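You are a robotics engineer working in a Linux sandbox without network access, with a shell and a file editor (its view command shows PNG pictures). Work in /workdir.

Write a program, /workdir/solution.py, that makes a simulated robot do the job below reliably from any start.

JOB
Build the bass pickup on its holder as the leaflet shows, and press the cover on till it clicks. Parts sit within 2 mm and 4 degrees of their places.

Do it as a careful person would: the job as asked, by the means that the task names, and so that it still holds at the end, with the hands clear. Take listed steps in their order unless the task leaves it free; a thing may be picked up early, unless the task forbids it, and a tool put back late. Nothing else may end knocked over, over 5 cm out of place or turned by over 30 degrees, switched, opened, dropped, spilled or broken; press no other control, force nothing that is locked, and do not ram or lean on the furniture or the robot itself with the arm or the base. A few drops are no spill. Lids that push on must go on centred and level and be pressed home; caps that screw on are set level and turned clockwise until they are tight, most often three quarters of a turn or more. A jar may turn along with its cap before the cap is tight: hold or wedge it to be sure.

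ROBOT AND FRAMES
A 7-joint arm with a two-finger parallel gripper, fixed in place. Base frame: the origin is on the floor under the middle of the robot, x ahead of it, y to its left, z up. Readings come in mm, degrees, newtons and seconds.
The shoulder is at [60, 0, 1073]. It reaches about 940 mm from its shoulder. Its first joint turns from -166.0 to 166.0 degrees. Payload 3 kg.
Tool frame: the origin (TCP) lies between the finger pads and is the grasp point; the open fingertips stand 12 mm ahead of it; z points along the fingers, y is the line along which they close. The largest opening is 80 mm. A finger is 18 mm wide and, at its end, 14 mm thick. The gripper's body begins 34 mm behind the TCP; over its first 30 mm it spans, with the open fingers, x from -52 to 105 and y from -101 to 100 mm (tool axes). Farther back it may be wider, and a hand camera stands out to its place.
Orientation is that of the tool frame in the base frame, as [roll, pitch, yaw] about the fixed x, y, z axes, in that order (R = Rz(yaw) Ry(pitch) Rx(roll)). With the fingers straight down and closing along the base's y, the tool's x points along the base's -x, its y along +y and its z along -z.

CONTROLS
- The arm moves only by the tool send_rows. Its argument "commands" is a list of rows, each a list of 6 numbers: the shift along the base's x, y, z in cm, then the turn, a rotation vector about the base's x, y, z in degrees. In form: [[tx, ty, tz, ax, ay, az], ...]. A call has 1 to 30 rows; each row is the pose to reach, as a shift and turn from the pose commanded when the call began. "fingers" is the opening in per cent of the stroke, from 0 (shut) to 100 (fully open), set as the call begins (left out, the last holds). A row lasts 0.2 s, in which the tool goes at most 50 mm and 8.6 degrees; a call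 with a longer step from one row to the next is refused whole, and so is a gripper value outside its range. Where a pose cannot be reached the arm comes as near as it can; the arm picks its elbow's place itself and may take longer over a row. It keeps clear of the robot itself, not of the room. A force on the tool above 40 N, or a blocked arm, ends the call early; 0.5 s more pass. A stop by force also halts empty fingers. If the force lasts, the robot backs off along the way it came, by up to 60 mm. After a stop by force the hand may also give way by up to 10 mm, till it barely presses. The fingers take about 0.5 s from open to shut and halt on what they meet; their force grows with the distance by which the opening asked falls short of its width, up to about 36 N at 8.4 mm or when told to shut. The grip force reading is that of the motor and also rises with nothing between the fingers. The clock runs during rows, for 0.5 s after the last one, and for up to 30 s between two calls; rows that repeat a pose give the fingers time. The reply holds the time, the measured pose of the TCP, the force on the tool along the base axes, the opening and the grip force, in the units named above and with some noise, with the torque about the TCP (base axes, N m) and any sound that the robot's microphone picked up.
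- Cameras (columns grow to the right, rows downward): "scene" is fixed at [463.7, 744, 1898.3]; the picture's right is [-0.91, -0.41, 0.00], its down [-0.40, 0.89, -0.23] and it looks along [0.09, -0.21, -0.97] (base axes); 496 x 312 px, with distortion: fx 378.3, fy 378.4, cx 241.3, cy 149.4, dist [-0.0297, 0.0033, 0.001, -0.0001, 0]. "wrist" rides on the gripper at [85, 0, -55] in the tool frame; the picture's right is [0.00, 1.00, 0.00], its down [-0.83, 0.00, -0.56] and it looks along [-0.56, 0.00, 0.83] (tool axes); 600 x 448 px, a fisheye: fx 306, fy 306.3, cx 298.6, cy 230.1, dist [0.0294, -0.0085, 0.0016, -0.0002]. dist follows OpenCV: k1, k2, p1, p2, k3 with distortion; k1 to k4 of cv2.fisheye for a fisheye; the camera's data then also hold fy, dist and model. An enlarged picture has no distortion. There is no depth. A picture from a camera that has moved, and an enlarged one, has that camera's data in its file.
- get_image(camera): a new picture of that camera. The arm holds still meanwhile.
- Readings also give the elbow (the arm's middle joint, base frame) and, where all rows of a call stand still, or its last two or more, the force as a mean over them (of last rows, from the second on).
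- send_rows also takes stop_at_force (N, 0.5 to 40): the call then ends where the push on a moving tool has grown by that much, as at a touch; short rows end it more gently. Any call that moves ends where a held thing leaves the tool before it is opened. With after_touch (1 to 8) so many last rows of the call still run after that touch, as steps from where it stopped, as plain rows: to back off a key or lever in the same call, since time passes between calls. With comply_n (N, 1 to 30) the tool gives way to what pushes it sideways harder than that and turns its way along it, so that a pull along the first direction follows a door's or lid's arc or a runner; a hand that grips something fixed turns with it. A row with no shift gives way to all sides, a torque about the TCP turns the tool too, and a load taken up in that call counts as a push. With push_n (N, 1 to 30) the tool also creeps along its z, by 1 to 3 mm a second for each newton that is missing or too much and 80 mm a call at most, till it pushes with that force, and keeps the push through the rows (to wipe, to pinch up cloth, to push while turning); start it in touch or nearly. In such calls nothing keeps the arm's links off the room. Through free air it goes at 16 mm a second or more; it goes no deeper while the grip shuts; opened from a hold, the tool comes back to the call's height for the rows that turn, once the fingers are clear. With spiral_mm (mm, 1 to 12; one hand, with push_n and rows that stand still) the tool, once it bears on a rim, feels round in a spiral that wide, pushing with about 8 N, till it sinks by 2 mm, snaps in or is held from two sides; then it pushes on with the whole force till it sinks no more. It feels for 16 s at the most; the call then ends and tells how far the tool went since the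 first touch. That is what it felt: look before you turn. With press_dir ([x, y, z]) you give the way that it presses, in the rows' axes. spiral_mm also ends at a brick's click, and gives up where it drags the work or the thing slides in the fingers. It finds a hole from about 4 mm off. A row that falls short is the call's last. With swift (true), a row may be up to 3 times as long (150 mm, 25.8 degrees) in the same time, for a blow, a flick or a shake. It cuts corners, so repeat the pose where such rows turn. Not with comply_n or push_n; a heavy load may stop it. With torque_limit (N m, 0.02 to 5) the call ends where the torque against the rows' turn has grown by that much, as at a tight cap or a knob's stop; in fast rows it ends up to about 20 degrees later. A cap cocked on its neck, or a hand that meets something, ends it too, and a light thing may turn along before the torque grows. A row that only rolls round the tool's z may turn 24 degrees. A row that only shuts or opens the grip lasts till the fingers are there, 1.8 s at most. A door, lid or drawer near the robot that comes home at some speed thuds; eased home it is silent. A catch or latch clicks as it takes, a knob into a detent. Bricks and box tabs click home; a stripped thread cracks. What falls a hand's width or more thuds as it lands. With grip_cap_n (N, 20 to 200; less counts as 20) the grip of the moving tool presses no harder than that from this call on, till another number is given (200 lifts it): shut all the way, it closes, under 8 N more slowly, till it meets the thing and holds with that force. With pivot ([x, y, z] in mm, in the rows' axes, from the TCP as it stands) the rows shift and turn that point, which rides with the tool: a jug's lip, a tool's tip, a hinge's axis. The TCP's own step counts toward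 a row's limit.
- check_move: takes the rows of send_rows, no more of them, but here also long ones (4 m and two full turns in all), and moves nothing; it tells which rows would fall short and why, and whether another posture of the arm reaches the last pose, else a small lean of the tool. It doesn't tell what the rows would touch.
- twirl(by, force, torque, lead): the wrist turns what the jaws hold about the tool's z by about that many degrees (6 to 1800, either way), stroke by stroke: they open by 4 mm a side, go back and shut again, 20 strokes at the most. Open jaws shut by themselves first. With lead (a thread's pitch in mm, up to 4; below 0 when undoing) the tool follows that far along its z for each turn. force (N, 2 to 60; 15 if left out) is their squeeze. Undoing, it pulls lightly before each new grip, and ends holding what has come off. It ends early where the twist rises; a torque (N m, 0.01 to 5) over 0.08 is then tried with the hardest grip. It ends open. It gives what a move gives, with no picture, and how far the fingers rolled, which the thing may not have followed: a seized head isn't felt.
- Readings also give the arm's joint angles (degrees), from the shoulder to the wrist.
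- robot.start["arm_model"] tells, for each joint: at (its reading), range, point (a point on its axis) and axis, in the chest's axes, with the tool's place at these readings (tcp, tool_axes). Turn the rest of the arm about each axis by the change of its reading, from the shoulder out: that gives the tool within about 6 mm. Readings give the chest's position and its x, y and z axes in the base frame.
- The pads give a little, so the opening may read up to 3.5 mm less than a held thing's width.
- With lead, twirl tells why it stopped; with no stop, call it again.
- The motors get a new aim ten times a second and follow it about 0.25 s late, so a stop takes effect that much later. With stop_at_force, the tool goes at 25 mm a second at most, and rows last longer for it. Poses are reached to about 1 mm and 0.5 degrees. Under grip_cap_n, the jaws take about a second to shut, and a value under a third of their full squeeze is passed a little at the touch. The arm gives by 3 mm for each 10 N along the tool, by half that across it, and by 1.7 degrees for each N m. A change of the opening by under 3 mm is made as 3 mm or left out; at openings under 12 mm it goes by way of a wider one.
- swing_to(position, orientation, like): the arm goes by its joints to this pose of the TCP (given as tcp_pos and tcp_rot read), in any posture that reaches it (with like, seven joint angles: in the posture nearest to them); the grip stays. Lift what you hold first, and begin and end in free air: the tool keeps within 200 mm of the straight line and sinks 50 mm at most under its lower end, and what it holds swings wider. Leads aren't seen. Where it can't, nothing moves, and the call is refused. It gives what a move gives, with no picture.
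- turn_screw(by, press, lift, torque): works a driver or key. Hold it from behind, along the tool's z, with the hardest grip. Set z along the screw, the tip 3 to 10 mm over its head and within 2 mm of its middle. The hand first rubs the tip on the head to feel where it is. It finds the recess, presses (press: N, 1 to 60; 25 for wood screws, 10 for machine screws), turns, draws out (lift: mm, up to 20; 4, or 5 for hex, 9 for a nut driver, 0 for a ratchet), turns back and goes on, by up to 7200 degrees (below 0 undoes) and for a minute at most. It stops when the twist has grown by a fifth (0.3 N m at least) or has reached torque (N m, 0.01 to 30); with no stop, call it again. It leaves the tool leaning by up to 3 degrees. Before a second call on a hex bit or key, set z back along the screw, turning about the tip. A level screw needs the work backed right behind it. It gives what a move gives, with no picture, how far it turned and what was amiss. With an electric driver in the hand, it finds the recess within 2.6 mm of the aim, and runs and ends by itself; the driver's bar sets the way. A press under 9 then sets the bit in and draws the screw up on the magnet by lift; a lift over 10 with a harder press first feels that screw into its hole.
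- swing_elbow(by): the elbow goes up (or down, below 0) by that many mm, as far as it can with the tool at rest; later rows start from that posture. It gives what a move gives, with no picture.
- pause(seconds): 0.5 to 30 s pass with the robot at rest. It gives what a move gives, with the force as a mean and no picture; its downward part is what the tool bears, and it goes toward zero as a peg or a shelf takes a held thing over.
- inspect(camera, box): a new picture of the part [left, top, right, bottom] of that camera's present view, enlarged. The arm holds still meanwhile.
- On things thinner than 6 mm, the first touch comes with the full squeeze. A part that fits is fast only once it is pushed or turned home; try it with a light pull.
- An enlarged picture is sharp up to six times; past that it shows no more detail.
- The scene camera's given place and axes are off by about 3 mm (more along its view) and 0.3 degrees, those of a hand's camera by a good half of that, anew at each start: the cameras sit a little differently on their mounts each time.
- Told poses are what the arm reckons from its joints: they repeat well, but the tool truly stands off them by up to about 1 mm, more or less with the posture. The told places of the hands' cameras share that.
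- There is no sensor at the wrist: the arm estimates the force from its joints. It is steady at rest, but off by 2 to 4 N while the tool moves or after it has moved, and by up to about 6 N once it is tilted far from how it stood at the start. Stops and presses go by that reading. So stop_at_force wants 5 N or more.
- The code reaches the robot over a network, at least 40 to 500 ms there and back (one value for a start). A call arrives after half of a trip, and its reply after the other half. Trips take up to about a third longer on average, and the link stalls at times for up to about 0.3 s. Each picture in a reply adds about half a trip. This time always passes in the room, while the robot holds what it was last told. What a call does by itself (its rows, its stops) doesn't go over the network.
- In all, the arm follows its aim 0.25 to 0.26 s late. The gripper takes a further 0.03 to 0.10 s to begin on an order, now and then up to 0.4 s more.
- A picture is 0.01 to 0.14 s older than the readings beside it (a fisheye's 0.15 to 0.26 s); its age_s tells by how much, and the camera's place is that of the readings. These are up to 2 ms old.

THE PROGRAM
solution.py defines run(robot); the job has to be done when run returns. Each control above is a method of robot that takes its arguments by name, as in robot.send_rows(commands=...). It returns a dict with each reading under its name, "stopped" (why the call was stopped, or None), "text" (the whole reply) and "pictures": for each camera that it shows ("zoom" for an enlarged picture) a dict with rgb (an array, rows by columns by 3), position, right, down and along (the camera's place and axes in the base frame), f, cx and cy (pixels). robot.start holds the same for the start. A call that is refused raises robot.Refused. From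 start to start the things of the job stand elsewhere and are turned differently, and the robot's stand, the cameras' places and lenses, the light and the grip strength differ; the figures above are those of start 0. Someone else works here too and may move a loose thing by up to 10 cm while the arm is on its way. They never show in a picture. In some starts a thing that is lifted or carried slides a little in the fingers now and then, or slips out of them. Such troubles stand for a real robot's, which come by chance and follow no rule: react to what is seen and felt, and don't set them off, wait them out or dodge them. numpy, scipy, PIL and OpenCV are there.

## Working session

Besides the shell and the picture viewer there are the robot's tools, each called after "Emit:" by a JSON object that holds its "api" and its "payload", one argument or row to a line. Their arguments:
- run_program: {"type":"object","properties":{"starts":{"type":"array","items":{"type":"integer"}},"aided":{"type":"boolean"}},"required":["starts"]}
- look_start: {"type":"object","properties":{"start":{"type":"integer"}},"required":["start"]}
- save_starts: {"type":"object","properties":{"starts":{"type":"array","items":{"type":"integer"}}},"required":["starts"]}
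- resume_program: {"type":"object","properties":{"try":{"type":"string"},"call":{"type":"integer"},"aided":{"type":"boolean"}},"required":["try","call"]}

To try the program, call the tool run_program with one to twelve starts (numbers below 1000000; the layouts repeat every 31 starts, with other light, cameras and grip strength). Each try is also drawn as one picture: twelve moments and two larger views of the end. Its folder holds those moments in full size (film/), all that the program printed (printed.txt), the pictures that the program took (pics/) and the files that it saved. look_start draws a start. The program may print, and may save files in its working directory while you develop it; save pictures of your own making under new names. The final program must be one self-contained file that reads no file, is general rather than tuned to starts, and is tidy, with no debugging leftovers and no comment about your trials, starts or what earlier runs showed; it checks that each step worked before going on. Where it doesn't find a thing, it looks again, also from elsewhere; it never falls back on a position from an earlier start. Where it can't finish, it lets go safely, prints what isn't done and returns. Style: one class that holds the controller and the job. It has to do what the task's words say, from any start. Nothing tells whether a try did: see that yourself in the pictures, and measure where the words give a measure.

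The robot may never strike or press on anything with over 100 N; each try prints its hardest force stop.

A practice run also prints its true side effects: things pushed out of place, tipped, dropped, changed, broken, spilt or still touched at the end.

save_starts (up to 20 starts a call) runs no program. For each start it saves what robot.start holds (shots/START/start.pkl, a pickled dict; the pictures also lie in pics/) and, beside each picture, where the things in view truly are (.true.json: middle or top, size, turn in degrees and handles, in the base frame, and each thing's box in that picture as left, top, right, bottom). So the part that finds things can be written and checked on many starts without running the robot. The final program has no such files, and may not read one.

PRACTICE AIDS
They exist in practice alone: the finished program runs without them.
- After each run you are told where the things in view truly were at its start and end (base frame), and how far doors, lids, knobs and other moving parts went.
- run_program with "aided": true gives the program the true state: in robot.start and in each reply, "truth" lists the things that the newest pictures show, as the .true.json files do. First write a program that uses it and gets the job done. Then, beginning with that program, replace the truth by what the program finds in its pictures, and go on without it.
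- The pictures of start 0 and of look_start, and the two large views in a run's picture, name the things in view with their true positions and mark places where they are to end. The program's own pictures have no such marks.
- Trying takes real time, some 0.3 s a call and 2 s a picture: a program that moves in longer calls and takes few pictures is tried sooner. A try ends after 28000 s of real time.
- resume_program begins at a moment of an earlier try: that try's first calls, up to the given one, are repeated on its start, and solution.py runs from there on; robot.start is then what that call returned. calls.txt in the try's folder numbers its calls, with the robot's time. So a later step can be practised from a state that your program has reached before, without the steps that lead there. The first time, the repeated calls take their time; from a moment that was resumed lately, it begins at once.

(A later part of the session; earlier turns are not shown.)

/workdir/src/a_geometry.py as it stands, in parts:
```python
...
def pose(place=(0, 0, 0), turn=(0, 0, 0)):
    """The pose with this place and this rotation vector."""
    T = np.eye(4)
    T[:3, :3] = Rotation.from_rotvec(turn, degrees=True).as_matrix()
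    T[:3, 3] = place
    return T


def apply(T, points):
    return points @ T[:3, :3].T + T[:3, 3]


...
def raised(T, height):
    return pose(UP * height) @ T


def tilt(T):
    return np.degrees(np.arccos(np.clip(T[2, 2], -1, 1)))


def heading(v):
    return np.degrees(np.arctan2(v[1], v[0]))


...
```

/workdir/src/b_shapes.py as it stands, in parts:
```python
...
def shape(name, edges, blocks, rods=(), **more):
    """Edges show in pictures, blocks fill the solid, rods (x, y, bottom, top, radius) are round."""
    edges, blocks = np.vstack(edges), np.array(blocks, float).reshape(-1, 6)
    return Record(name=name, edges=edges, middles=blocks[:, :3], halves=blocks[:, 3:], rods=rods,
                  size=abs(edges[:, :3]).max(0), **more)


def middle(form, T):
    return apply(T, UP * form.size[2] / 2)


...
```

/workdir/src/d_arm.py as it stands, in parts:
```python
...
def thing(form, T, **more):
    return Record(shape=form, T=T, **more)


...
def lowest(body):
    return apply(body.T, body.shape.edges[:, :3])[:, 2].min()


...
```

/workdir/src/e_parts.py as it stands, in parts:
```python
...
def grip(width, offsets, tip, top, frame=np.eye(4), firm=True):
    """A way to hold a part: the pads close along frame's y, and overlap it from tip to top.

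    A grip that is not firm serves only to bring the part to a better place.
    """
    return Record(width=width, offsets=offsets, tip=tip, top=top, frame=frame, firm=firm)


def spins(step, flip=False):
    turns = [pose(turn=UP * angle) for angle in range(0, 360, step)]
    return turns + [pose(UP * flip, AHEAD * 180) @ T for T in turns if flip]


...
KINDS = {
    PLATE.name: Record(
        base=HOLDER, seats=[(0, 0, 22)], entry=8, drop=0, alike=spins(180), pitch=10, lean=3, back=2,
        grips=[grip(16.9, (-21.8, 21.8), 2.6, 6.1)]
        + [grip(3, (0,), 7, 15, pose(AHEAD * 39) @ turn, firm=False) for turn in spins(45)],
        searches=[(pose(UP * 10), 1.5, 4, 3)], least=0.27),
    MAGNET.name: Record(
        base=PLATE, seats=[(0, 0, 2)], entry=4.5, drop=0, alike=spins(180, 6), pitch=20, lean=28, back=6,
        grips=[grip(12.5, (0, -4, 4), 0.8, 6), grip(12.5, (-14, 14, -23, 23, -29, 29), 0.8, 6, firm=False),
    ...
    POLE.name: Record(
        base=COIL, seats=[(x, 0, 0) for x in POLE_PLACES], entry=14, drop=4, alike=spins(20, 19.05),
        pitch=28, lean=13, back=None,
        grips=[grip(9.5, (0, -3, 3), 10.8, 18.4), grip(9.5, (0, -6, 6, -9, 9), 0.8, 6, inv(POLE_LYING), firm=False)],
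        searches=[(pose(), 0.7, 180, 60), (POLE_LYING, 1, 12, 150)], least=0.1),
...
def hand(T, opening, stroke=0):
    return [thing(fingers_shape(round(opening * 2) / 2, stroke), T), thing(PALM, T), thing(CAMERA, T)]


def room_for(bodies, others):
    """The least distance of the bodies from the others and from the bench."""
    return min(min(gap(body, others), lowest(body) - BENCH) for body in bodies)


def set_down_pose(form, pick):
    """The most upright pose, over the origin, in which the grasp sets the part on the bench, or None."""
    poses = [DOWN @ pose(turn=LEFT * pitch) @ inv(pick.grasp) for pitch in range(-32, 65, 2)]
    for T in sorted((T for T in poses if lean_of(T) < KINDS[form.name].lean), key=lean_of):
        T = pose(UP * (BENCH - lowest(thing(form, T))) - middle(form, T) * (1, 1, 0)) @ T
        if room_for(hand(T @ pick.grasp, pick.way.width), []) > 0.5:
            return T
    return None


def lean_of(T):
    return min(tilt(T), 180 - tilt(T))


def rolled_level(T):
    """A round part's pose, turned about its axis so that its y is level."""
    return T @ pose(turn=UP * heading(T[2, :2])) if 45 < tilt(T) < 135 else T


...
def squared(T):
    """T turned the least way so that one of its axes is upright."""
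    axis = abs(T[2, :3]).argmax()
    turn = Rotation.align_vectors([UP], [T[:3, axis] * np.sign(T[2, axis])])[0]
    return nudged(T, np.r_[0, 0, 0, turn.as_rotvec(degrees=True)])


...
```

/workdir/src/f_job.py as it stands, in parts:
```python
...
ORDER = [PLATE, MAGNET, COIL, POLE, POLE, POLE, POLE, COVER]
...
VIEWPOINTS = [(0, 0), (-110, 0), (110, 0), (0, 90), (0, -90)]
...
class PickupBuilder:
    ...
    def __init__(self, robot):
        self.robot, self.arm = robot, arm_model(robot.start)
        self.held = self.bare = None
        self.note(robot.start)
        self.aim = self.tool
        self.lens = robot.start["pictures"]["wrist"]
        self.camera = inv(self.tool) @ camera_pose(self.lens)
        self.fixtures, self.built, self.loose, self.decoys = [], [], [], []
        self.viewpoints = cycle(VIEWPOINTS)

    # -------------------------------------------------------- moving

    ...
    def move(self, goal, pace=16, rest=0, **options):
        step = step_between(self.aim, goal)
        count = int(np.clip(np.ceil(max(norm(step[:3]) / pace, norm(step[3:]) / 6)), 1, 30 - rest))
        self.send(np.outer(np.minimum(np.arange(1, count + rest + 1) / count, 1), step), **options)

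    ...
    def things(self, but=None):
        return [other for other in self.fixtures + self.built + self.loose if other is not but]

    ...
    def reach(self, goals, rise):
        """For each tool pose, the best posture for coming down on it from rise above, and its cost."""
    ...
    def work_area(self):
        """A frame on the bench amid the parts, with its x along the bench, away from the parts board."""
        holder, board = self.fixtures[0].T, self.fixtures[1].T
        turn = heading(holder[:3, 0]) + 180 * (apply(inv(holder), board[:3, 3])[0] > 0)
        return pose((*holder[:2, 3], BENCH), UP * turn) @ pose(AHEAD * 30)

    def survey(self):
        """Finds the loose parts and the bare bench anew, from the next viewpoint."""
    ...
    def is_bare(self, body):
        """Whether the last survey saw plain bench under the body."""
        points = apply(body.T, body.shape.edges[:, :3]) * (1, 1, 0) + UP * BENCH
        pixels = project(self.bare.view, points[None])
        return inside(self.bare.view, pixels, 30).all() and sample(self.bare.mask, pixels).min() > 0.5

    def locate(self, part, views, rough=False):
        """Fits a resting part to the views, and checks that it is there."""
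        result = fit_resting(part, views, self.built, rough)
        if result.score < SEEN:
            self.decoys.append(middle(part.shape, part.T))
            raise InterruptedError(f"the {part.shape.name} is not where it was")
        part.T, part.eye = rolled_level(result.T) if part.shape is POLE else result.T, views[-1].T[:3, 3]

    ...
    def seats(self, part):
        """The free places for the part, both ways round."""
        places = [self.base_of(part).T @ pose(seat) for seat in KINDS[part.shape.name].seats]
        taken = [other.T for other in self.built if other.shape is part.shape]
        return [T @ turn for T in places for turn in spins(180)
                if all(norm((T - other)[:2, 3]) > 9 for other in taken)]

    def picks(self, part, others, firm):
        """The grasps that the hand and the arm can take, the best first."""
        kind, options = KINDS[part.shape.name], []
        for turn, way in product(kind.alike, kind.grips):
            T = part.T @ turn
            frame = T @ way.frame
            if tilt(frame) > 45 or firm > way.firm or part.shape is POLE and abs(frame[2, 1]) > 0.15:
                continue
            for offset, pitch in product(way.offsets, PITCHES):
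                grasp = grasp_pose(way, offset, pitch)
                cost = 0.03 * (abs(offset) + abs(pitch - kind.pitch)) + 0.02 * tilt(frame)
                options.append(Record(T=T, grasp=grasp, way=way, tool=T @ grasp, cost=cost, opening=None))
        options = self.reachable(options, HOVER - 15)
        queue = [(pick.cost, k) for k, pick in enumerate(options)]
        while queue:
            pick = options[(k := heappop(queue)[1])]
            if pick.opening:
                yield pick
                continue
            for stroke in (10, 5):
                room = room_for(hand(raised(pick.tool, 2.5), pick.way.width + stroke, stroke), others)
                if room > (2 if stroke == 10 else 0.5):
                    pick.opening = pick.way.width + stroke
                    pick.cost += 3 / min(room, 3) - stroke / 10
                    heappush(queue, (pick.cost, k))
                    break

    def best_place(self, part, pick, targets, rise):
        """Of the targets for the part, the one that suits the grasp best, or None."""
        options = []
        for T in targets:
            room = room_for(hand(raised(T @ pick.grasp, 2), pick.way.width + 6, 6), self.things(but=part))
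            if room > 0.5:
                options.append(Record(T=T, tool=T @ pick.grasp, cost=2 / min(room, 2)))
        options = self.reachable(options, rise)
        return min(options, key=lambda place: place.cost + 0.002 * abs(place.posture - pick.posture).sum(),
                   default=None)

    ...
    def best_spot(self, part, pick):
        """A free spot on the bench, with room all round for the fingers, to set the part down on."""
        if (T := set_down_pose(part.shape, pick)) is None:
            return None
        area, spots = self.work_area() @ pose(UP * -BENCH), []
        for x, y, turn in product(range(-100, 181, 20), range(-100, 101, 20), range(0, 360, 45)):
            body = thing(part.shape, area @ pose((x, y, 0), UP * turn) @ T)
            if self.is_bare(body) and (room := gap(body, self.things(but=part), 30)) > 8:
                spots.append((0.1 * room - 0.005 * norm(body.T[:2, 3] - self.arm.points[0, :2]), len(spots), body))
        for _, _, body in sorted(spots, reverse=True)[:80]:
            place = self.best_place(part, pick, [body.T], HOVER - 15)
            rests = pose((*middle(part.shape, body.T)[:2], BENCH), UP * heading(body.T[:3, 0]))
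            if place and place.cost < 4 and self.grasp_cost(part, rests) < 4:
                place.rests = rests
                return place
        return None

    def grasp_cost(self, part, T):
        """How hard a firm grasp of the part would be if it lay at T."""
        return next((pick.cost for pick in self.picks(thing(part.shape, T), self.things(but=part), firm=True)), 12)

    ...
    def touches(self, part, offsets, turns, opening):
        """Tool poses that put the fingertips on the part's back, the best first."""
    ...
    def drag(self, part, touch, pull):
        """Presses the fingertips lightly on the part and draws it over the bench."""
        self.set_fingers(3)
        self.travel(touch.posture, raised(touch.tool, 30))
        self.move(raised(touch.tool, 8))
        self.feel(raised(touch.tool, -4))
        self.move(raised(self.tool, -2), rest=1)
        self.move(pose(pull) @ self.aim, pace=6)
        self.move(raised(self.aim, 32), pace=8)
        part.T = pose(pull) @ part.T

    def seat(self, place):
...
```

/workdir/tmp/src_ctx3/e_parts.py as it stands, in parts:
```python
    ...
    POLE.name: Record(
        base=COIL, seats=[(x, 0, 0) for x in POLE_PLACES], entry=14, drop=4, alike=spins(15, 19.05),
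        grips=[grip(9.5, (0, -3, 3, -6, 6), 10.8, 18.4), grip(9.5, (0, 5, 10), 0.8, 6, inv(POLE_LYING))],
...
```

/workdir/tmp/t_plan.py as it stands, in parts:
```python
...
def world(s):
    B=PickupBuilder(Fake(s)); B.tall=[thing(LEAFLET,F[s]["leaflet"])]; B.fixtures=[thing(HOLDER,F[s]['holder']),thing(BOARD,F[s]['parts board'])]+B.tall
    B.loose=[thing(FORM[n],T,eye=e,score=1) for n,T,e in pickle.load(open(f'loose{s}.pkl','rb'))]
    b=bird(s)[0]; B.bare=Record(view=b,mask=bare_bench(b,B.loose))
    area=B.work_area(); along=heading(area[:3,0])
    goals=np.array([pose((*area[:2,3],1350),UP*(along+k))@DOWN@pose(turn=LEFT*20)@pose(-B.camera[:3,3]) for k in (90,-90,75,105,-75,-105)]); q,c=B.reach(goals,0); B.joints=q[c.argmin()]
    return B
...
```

```bash
cd /workdir && python - <<'EOF'
p='src/e_parts.py'; s=open(p).read()
a=s.index('def set_down_pose');b=s.index('def lean_of')
s=s[:a]+'''def grounded(form, T, place=(0, 0, 0)):
    """T shifted so that the shape rests on the bench with its middle over the place."""
    return pose(UP * (BENCH - lowest(thing(form, T))) + (place - middle(form, T)) * (1, 1, 0)) @ T


def set_down_pose(form, pick):
    """How the grasp best sets the part on the bench: upright if it can, else as it lay. With a cost."""
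    options = [(100, grounded(form, squared(pick.T)))]
    for pitch in range(-32, 65, 2):
        T = DOWN @ pose(turn=LEFT * pitch) @ inv(pick.grasp)
        if lean_of(T) < KINDS[form.name].lean:
            T = grounded(form, T)
            fall = max(0, 0.5 - room_for(hand(T @ pick.grasp, pick.way.width), []))
            if (flaw := lean_of(T) + 6 * fall) < KINDS[form.name].lean:
                options.append((flaw + 0.4 * max(0, pitch - 44), raised(T, fall)))
    return min(options, key=lambda option: option[0])


'''+s[b:]
s=s.replace("pitch=20, lean=28, back=6","pitch=20, lean=55, back=6").replace("alike=spins(20, 19.05)","alike=spins(15, 19.05)").replace("grip(9.5, (0, -3, 3), 10.8, 18.4)","grip(9.5, (0, -3, 3, 5, -5), 10.8, 18.4)")
s=s.replace('''def rolled_level(T):
    """A round part's pose, turned about its axis so that its y is level."""
    return T @ pose(turn=UP * heading(T[2, :2])) if 45 < tilt(T) < 135 else T
''','''def spun(T, along):
    """A round part's pose, turned about its axis: lying, with its y level; standing, with its x along."""
    return T @ pose(turn=UP * heading((UP if lean_of(T) > 45 else along) @ T[:3, :3]))
''')
open(p,'w').write(s)
p='src/f_job.py'; s=open(p).read()
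s=s.replace('''        part.T, part.eye = rolled_level(result.T) if part.shape is POLE else result.T, views[-1].T[:3, 3]''','''        part.T, part.eye = result.T, views[-1].T[:3, 3]''')
s=s.replace('''        kind, options = KINDS[part.shape.name], []
        for turn, way in product(kind.alike, kind.grips):
            T = part.T @ turn
''','''        kind, options = KINDS[part.shape.name], []
        lying = spun(part.T, self.fixtures[0].T[:3, 0]) if part.shape is POLE else part.T
        for turn, way in product(kind.alike, kind.grips):
            T = lying @ turn
''')
s=s.replace('''        if (T := set_down_pose(part.shape, pick)) is None:
            return None
        area, spots =''','''        T = set_down_pose(part.shape, pick)[1]
        area, spots =''')
s=s.replace('''            rests = pose((*middle(part.shape, body.T)[:2], BENCH), UP * heading(body.T[:3, 0]))
            if place and place.cost < 4 and self.grasp_cost(part, rests) < 4:''','''            rests = grounded(part.shape, squared(body.T), middle(part.shape, body.T))
            if place and place.cost < 4 and (lean_of(rests) > 45 or self.grasp_cost(part, rests) < 4):''')
s=s.replace('''        options = []
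        for pick in islice(self.picks(part, self.things(but=part), firm=False), 150):
            if (T := set_down_pose(part.shape, pick)) is not None:
                options.append((pick.cost + 0.2 * lean_of(T), len(options), pick))
        return next((pick for _, _, pick in sorted(options)[:4] if self.best_spot(part, pick)), None)''','''        picks = sorted(islice(self.picks(part, self.things(but=part), firm=False), 100),
                       key=lambda pick: pick.cost + 0.1 * set_down_pose(part.shape, pick)[0])
        return next((pick for pick in picks[:6] if self.best_spot(part, pick)), None)''')
s=s.replace('''        self.move(raised(self.tool, -2), rest=1)
''','''        self.move(raised(self.aim, -3), rest=2)
        self.move(raised(self.aim, np.clip(self.reply["force"][2] - 7, -8, 8) / 4), rest=1)
''')
s=s.replace('''        part.T = pose(pull) @ part.T
''','''        self.viewpoints = cycle(VIEWPOINTS)
        self.survey()
''')
open(p,'w').write(s)
EOF
cd tmp; cat > t2.py <<'EOF'
from t_plan import *
np.set_printoptions(precision=0,suppress=True,linewidth=200)
def built(B,n):
    for form in ORDER[:n]:
        p=[p for p in B.loose if p.shape is form][0]; p.T=B.seats(p)[0]; B.built.append(p); B.loose=[x for x in B.loose if x is not p]
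def rel(B,T): return apply(inv(B.work_area()@pose(AHEAD*-30)),T[:3,3])
def one(a):
    s,n=a; B=world(s); built(B,n); p=[p for p in B.loose if p.shape is ORDER[n]][0]; A=B.work_area()@pose(AHEAD*-30); o=f'{s} {p.shape.name} at {rel(B,p.T)} hd {heading((inv(A)@p.T)[:3,0]):.0f} leaflet {rel(B,B.fixtures[2].T)} shoulder {rel(B,pose(B.arm.points[0]))}\n'
    T0=p.T.copy()
    for y in range(125,-126,-25):
        o+=f'{y:5d} '
        for x in range(-25,276,25):
            p.T=T0.copy(); p.T[:2,3]=apply(A,np.array([x,y,0]))[:2]
            if gap(p,B.things(but=p))<1: o+='  ##'; continue
            c=B.grasp_cost(p,p.T); t=next(B.touches(p,[0],spins(30),0),None)
            o+=' '+(' ' if B.is_bare(p) else 'x')+(f'{min(c,9):.0f}' if c!=12 else '.')+('t' if t else ' ')
        o+='\n'
    return o
if __name__=='__main__': print('\n'.join(Pool(2).map(one,[(6,7),(19,2),(27,7),(25,2)])))
EOF
time python t2.py;  timeout 500 python t_plan.py 1 8 16 20 27 28
```

```text
6 cover at [184.  80.   0.] hd 138 leaflet [  -7. -157.    0.] shoulder [-357. -610.  173.]
  125  x.t x.t x.t x.t x.t x.t x.t x.  x.  x.  x.  x.  x. 
  100  x3t x.t  .t  .t  .t  .t  .t  .t  .   .   .   .   . 
   75   ##  ##  ##  ##  .t  .t  .t  .t  .t  .   .   .   . 
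   50   ##  ##  ##  ##  ##  .t  .t  .t  .t  .   .   .  x. 
   25   ##  ##  ##  ##  ##  ##  .t  .t  .t  .t  .   .  x. 
    0   ##  ##  ##  ##  ##  ##  6t  .t  .t  .t  .t  .   . 
  -25   ##  ##  ##  ##  ##  ##  2t  5t  .t  .t  .t  .   . 
  -50   ##  ##  ##  ##  ##  ##  1t  2t  6t  .t  .t  .t  . 
  -75   ##  ##  ##  ##  ##  1t  1t  1t  2t  5t  .t  .t  . 
 -100   1t x1t x1t  1t  1t  1t  1t  1t  1t  2t  4t  .t  . 
 -125   ##  ##  ##  ##  ##  ##  ##  ##  ##  3t  3t  6t  .t

19 coil at [200.  58.   0.] hd 87 leaflet [ -17. -155.   -0.] shoulder [-355. -612.  173.]
  125  x3t x3t x3t x4t x.t x.t x.t x.  x.  x.  x.  x.  x. 
  100  x3t  ## x3t  4t  5t  .t  .t  .t  .   .   .   .   . 
   75   ##  ##  ##  ##  ##  6t  .t  .t  .t  .   .   .   . 
   50   ##  ##  ##  ##  ##  ##  ##  .t  .t  .   .   .   . 
   25   ##  ##  ##  ##  ##  ##  ##  .t  9t  .t  .   .   . 
    0   ##  ##  ##  ##  ##  ##  ##  ##  ##  .t  .   .   . 
  -25   ##  ##  ##  ##  ##  ##  ##  ##  ##  5t  .   .   . 
  -50   ##  ##  ##  ##  ##  ##  ##  ##  ##  4t  8t  .   . 
  -75   ##  ##  ##  ##  ##  ##  ##  ##  ##  5t  6t  .t  . 
 -100  x1t  ## x1t  1t  1t  ##  ##  ##  3t  .t  5t  .t  . 
 -125   ##  ##  ##  ##  ##  ##  ##  ##  ##  ## x4t x.t x. 

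27 cover at [252.  83.   0.] hd 145 leaflet [ -12. -158.    0.] shoulder [-459. -512.  173.]
  125  x1t x1t x.t x.t x.t x.t x.t x.t x.t x.t x.  x.  x. 
  100   1t  1t  1t  2t  .t  .t  .t  .t  .t  .t  .   .   . 
   75   ##  ## x1t  1t  2t  .t  .t  .t  .t  .t  .t  .   . 
   50   ##  ##  ##  ##  ##  2t  3t  .t  .t  .t  .t  .   . 
   25   ##  ##  ##  ##  ##  ##  2t  2t  .t  .t  .t  .t  . 
    0   ##  ##  ##  ##  ##  ##  2t  2t  3t  5t  .t  .t  . 
  -25   ##  ##  ##  ##  ##  ##  1t  2t  2t  3t  6t  .t  . 
  -50   ##  ##  ##  ##  ##  ##  1t  2t  2t  3t  4t  .t  .t
  -75  x1t  ##  ##  ##  1t  1t  1t  1t  2t  2t  3t  8t  .t
 -100   1t  1t x1t  1t  1t  1t  1t  1t  2t  2t  3t  4t  .t
 -125   ##  ##  ##  ##  ##  ##  ##  ##  ##  3t  3t  3t  8 

25 coil at [230.   6.   0.] hd 161 leaflet [  -8. -163.    0.] shoulder [-401. -617.  173.]
  125  x.t x.t x.t x.t x.t x.t x.t x.  x.  x.  x.  x.  x. 
  100   3t  .t  .t x.t x.t x.t x.t  .t  .   .   .   .   . 
   75   ##  ##  3t  .t  .t  .t  .t  .t  .   .   .   .   . 
   50   ##  ##  ##  ##  .t  .t  .t  .t  .   .   .   .   . 
   25   ##  ##  ##  ##  ##  ##  4t  .t  .t  .   .   .   . 
    0   ##  ##  ##  ##  ##  ##  3t  4t  7t  .t  .   .   . 
  -25   ##  ##  ##  ##  ##  ##  2t  2t  3t  9t  .   .   . 
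  -50   ##  ##  ##  ##  ##  ##  2t  2t  ##  ##  ##  ##  . 
  -75   ##  ##  ##  ##  1t  2t  2t  ##  ##  ##  ##  ##  ##
 -100   2t  2t  2t  2t  ##  ##  ##  ##  ##  ##  ##  ##  ##
 -125   .t  .t  .t  .t  .t  .t  ##  ##  ##  ##  ##  .   . 

1 25s
8 |pol move w9.5 lean90 p28 c1.1 n11 |pol move w9.5 lean90 p28 c0.9 n12 |pol move w9.5 lean90 p28 c1.4 n22 |pol move w9.5 lean90 p28 c1.4 n22 27s
16 21s
20 |bas move w3 lean0 p10 c0.8 n12 |bas p10 c2.4 n31 |pol move w9.5 lean90 p28 c0.6 n12 |pol move w9.5 lean90 p28 c1.2 n11 |pol move w9.5 lean90 p28 c1.1 n11 |pol move w9.5 lean90 p28 c1.1 n11 27s
27 |mag move w64 lean0 p20 c0.7 n11 |coi drag90 p36 c2.1 n2 |pol move w9.5 lean90 p28 c0.9 n22 |pol move w9.5 lean90 p28 c0.6 n11 |pol move w9.5 lean90 p28 c0.6 n11 |pol move w9.5 lean90 p28 c0.6 n11 |cov NONE 39s
28 |mag move w64 lean48 p10 c5.2 n11 |mag move w64 lean24 p36 c1.8 n21 22s
real	1m8.388s
user	2m10.373s
sys	0m0.542s
```

```bash
cd /workdir/tmp; cat > t3.py <<'EOF'
from t2 import *
B=world(20); built(B,3); p=[p for p in B.loose if p.shape is POLE and tilt(p.T)>45][0]; A=B.work_area()
p.T=grounded(POLE,p.T,apply(A,np.array([90,0,0])))
P=list(B.picks(p,B.things(but=p),False)); S=sorted([(set_down_pose(POLE,k),k) for k in P],key=lambda x:x[0][0])
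for (c,T),k in S[:12]:
    tool=T@k.grasp; print('pick p',pitch(k),'cost %.1f'%k.cost,'flaw %.1f'%c,'lean %.0f'%lean_of(T),'place p',pitch(Record(tool=tool)),'tcp z %.1f'%tool[2,3],'pole in hand',apply(inv(k.grasp),UP*9.5))
(c,T),k=S[0]
G=np.array([A@pose(UP*-BENCH)@pose((90,0,0),UP*t)@T@k.grasp for t in range(0,360,30)]); q,c=B.reach(G,40); print(np.c_[q,c*10])
EOF
python t3.py
```

```text
pick p 20 cost 1.6 flaw 100.0 lean 90 place p 20 tcp z 915.0 pole in hand [-3. -0. 10.]
pick p 28 cost 1.6 flaw 100.0 lean 90 place p 28 tcp z 915.5 pole in hand [-10.  -0.   7.]
pick p 28 cost 1.7 flaw 100.0 lean 90 place p 28 tcp z 915.5 pole in hand [-13.  -0.   5.]
pick p 20 cost 1.8 flaw 100.0 lean 90 place p 20 tcp z 915.0 pole in hand [-9. -0.  8.]
pick p 20 cost 1.9 flaw 100.0 lean 90 place p 20 tcp z 915.0 pole in hand [-12.  -0.   7.]
pick p 10 cost 2.0 flaw 100.0 lean 90 place p 10 tcp z 914.1 pole in hand [-1. -0.  9.]
pick p 20 cost 2.1 flaw 100.0 lean 90 place p 20 tcp z 915.0 pole in hand [ 2. -0. 12.]
pick p 10 cost 2.1 flaw 100.0 lean 90 place p 10 tcp z 914.1 pole in hand [ 5. -0. 10.]
pick p 10 cost 2.2 flaw 100.0 lean 90 place p 10 tcp z 914.1 pole in hand [ 8. -0. 11.]
pick p -10 cost 2.2 flaw 100.0 lean 90 place p -10 tcp z 914.1 pole in hand [ 1. -0.  9.]
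pick p 10 cost 2.2 flaw 100.0 lean 90 place p 10 tcp z 914.1 pole in hand [-7. -0.  8.]
pick p 0 cost 2.3 flaw 100.0 lean 90 place p 0 tcp z 912.8 pole in hand [ 0. -0.  8.]
[[  73.   49.  -40.   78.   16.   50. -130.   14.]
 [  59.   40.  -20.   86.    6.   38. -157.   14.]
 [  41.   37.    0.   88.    4.   35. -190.   15.]
 [  40.   39.    0.   83.   18.   43.  130.   inf]
 [  77.   72.  -78.   69.   89.   89.   82.   12.]
 [  37.   54.    0.   54.   20.   78.   74.   inf]
 [  37.   69.    0.   30.   15.  100.   50.   inf]
 [  39.   69.    0.   30.    8.  107.   23.   inf]
 [  42.   70.    0.   30.   -2.  108.   -6.   inf]
 [  45.   69.    0.   30.  -11.  105.  -35.   inf]
 [  46.   68.    0.   30.  -18.   95.  -62.   inf]
 [  76.   62.  -55.   63.   28.   70. -105.   14.]]
```

```bash
cd /workdir && wc -l src/*.py && cat src/a_geometry.py src/b_shapes.py
```

```text
   67 src/a_geometry.py
  165 src/b_shapes.py
  217 src/c_vision.py
  119 src/d_arm.py
  215 src/e_parts.py
  604 src/f_job.py
 1387 total
"""Builds a bass pickup on its holder: baseplate, magnet, coil, four pole pieces, cover.

Units are mm, degrees and newtons. A pose is a 4 x 4 matrix in the robot's base frame.
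"""
import re
from functools import cache
from heapq import heappop, heappush
from itertools import cycle, islice, product
from types import SimpleNamespace as Record

import cv2
import numpy as np
from numpy.linalg import inv, norm
from scipy.spatial.transform import Rotation

BENCH = 900.0
AHEAD, LEFT, UP = np.eye(3)
SIDES = (1, -1)


# ---------------------------------------------------------------- geometry

def unit(v):
    return v / np.maximum(norm(v, axis=-1, keepdims=True), 1e-12)


def pose(place=(0, 0, 0), turn=(0, 0, 0)):
    """The pose with this place and this rotation vector."""
    T = np.eye(4)
    T[:3, :3] = Rotation.from_rotvec(turn, degrees=True).as_matrix()
    T[:3, 3] = place
    return T


def apply(T, points):
    return points @ T[:3, :3].T + T[:3, 3]


def nudged(T, step):
    """T shifted by step[:3] and turned about its own origin by step[3:], in base axes."""
    moved = pose(turn=step[3:]) @ T
    moved[:3, 3] = T[:3, 3] + step[:3]
    return moved


def step_between(A, B):
    """The step with which nudged(A, step) is B."""
    turn = Rotation.from_matrix(B[:3, :3] @ A[:3, :3].T).as_rotvec(degrees=True)
    return np.r_[B[:3, 3] - A[:3, 3], turn]


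def raised(T, height):
    return pose(UP * height) @ T


def tilt(T):
    return np.degrees(np.arccos(np.clip(T[2, 2], -1, 1)))


def heading(v):
    return np.degrees(np.arctan2(v[1], v[0]))


def levelled(T):
    return pose(T[:3, 3], UP * heading(T[:3, 0]))


# ---------------------------------------------------------------- shapes
# An edge is a row of sample points: place, direction, and the normals of its two faces.
# A shape has its origin in the middle of its underside and its length along x.

def line(a, b, normal, other_normal, step=2.0):
    a, b = np.array(a, float), np.array(b, float)
    count = max(2, round(norm(b - a) / step))
    places = a + (np.arange(count)[:, None] + 0.5) / count * (b - a)
    return np.c_[places, np.tile(np.r_[unit(b - a), normal, other_normal], (count, 1))]


def arc(centre, radius, up=1, out=1, span=(0, 360), step=1.5):
    first, last = np.radians(span)
    count = max(2, round((last - first) * radius / step))
    angles = first + (last - first) * (np.arange(count) + 0.5) / count
    spokes = np.c_[np.cos(angles), np.sin(angles), 0 * angles]
    return np.c_[centre + radius * spokes, np.cross(UP, spokes),
                 np.tile(UP * up, (count, 1)), spokes * out]


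def rim(centre, hx, hy, radius=0.4, up=1, step=2.0):
    """The edge round a level rectangle with rounded corners."""
    x, y, edges = hx - radius, hy - radius, []
    for s in SIDES:
        if x > 1:
            edges.append(line((-x, s * hy, 0), (x, s * hy, 0), UP * up, LEFT * s, step))
        if y > 1:
            edges.append(line((s * hx, -y, 0), (s * hx, y, 0), UP * up, AHEAD * s, step))
    if radius > 2:
        for k, corner in enumerate([(x, y, 0), (-x, y, 0), (-x, -y, 0), (x, -y, 0)]):
            edges.append(arc(corner, radius, up, span=(90 * k, 90 * k + 90), step=step))
    return np.vstack(edges) + np.r_[centre, np.zeros(9)]


def block(x, y, hx, hy, bottom, top):
    return x, y, (bottom + top) / 2, hx, hy, (top - bottom) / 2


def shape(name, edges, blocks, rods=(), **more):
    """Edges show in pictures, blocks fill the solid, rods (x, y, bottom, top, radius) are round."""
    edges, blocks = np.vstack(edges), np.array(blocks, float).reshape(-1, 6)
    return Record(name=name, edges=edges, middles=blocks[:, :3], halves=blocks[:, 3:], rods=rods,
                  size=abs(edges[:, :3]).max(0), **more)


def middle(form, T):
    return apply(T, UP * form.size[2] / 2)


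def plate_shape():
    edges, blocks = [], [block(0, 0, 44.5, 16.5, 0, 2), block(0, 0, 56.5, 5, 0, 2)]
    for z, up in ((2, 1), (0, -1)):
        body, ears = rim((0, 0, z), 46.4, 16.5, 6.5, up), rim((0, 0, z), 58, 6.5, 5.4, up)
        edges += [body[abs(body[:, 1]) > 7.3], ears[abs(ears[:, 0]) > 47.4]]
    for s in SIDES:
        edges += [arc((s * 52, 0, 2), 2.15, out=-1, step=0.8), arc((s * 39, 0, 16.2), 0.67, step=0.8)]
        blocks.append(block(s * 39, 0, 1.2, 1.2, 2, 15.5))
        for x, y, hx, hy in ((33.35, 0, 0.75, 4), (21.8, 7.7, 5, 0.75), (21.8, -7.7, 5, 0.75)):
            edges.append(rim((s * x, y, 6.1), hx, hy, step=1.2))
            blocks.append(block(s * x, y, hx, hy, 2, 5.8))
    return shape("baseplate", edges, blocks, [(s * 39, 0, 2, 13, 1.5) for s in SIDES])


def magnet_shape():
    edges = [rim((0, 0, 6), 32, 6.25), rim((0, 0, 0), 32, 6.25, up=-1)]
    edges += [line((32 * s, -6, z), (32 * s, 6, z), UP * up, AHEAD * s, 1) for s in SIDES for z, up in ((6, 1), (0, -1))]
    edges += [line((32 * s, 6.25 * t, 0), (32 * s, 6.25 * t, 6), AHEAD * s, LEFT * t, 1.5)
              for s, t in product(SIDES, SIDES)]
    return shape("magnet", edges, [block(0, 0, 32, 6.25, 0, 6)])


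def coil_shape():
    edges = [rim((0, 0, z), 43, 12.5, 9.4, up) for z, up in ((13.5, 1), (12.6, -1), (0, -1))]
    edges += [arc((x, 0, 13.5), 5.05, out=-1) for x in POLE_PLACES]
    edges += [arc((s * 39, 0, 13.5), 1.97, out=-1, step=1) for s in SIDES]
    blocks = [block(0, 0, hx, hy, 0, 13.8) for hx, hy in ((34, 12.5), (40, 9.5), (43, 4))]
    return shape("coil", edges, blocks)


def pole_shape():
    edges = []
    for up, end in ((1, 19.05), (-1, 0)):
        face, waist = arc((0, 0, end), 4.05, up, step=0.8), arc((0, 0, end - up * 1.1), 4.74, up, step=0.9)
        face[:, 9:] = 0.85 * face[:, 9:] + 0.53 * face[:, 6:9]
        waist[:, 6:9] = 0.85 * waist[:, 9:] + 0.53 * waist[:, 6:9]
        edges += [face, waist]
    blocks = [block(0, 0, hx, hy, 0, 19.05) for hx, hy in ((3.7, 2), (2, 3.7))]
    return shape("pole piece", edges, blocks, [(0, 0, 1.1, 18, 4.74)])


def cover_shape():
    edges = [rim((0, 0, 23.4), 45.4, 14.8, 5.95), rim((0, 0, 22.8), 46, 15.4, 6.55),
             rim((0, 0, 0), 46, 15.4, 6.55, up=-1)]
    edges += [arc((x, 0, 23.4), 5.2, out=-1) for x in POLE_PLACES]
    return shape("cover", edges, [block(0, 0, 41, 15.4, 0, 22.8), block(0, 0, 46, 10.5, 0, 22.8)])


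def holder_shape():
    edges = [rim((0, 0, 21.3), 70, 36, 1.5, step=3), rim((0, 0, 0), 70, 36, 1.5, up=-1, step=3)]
    blocks = [block(0, 0, 70, 36, -20, 21.3)]
    for s in SIDES:
        tab = rim((0, s * 47, 3), 11.2, 11.2)
        edges += [tab[abs(tab[:, 1]) > 37], arc((s * 52, 0, 29.7), 0.58, step=0.4)]
        blocks += [block(0, s * 47, 11.2, 11.2, -20, 3), block(0, s * 47, 3.5, 3.5, -20, 6),
                   block(s * 52, 0, 1.2, 1.2, 21, 29)]
    return shape("holder", edges, blocks, [(s * 52, 0, 22.5, 26, 1.6) for s in SIDES])


def board_shape():
    slabs = [(0, 45, 105, 9), (67, 36, 32, 17), (-5.5, 40, 5, 17), (-65.5, 40, 5, 17)]
    edges = [rim((0, y, top), hx, hy, step=3) for y, hx, hy, top in slabs]
    return shape("parts board", edges, [block(0, y, hx, hy, -20, top) for y, hx, hy, top in slabs])


def leaflet_shape():
    """A leaning sheet in its own plane, y up its face: border, grid and the darkest drawings."""
    edges = [rim((0, 155, 0), 210, 152, step=12), rim((151, 68.5, 0), 45, 23.5, step=6)]
    edges += [line((-202, y, 0), (202, y, 0), UP, UP, 16) for y in (143, 276)]
    edges += [line((x, 10, 0), (x, 276, 0), UP, UP, 16) for x in (-101, 0, 101)]
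    for centre in ((-151.5, 208, 0), (50.5, 74, 0)):
        corners = np.add(centre, [(-45, 2, 0), (-21, 26, 0), (45, -1, 0), (21, -26, 0)])
        edges += [line(a, b, UP, UP, 6) for a, b in zip(corners, np.roll(corners, 1, 0))]
    return shape("leaflet", edges, [block(0, 155, 211, 153, -8, 0), block(0, 100, 200, 100, -170, 0)])


def solid(name, blocks, step):
    """A shape made of blocks alone."""
    edges = []
    for row in blocks:
        centre, half = np.array(row[:3]), np.array(row[3:])
        for axis, s, t in product(range(3), SIDES, SIDES):
            ends = centre + half * np.roll([(-1, s, t), (1, s, t)], axis, 1)
            edges += [line(*ends, UP, UP, step), np.c_[ends, np.zeros((2, 9))]]
    return shape(name, edges, blocks)


@cache
def fingers_shape(opening, stroke=0):
    """Both fingers in the tool's frame, with the room they sweep in closing by stroke."""
    steps = ((8.8, -stroke / 2, 14.3, -6, 12), (10, 9, 20, -15, -6), (11, 11, 26, -37, -15))
    return solid("fingers", [block(0, s * (opening + inner + outer) / 2, hx, (outer - inner) / 2, back, front)
                             for s in SIDES for hx, inner, outer, back, front in steps], 4)


def pads_shape(opening):
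    """The edges of the finger pads that the wrist camera sees."""
    ends = [((8.8, 9.27, -4.5), (8.8, 9.27, 7)), ((7, 8.25, -5.67), (-7, 8.25, -5.67)),
            ((6.56, 1, 11.2), (6.76, 9, 11.2)), ((-8.7, 0.7, -5.67), (-8.7, 7.5, -5.67)),
            ((8.8, 0.7, -5.67), (8.8, 9, -5.67)), ((8.8, -0.15, -5), (8.8, -0.15, 0)),
            ((-8.7, -0.15, -5), (-8.7, -0.15, 0))]
    edges = [line(*(np.array(pair) + LEFT * opening / 2) * (1, s, 1), AHEAD, AHEAD, 0.6)
             for pair in ends for s in SIDES]
    return shape("pads", edges, [block(0, 0, 0, 0, 0, 0)])


POLE_PLACES = (-28.5, -9.5, 9.5, 28.5)
PLATE, MAGNET, COIL, POLE, COVER = plate_shape(), magnet_shape(), coil_shape(), pole_shape(), cover_shape()
HOLDER, BOARD, LEAFLET = holder_shape(), board_shape(), leaflet_shape()
PALM = solid("palm", [block(0, 0, 21, 101, -46, -35), block(0, 0, 31, 103, -105, -46),
                      block(-27, 0, 27, 15, -85, -43)], 12)
CAMERA = solid("camera", [block(83, 0, 15, 14, -80, -51), block(103, 0, 5, 14, -80, -60),
                          block(55, 0, 30, 8, -100, -72)], 12)
LEAN = pose(turn=(60, 0, 0))
```

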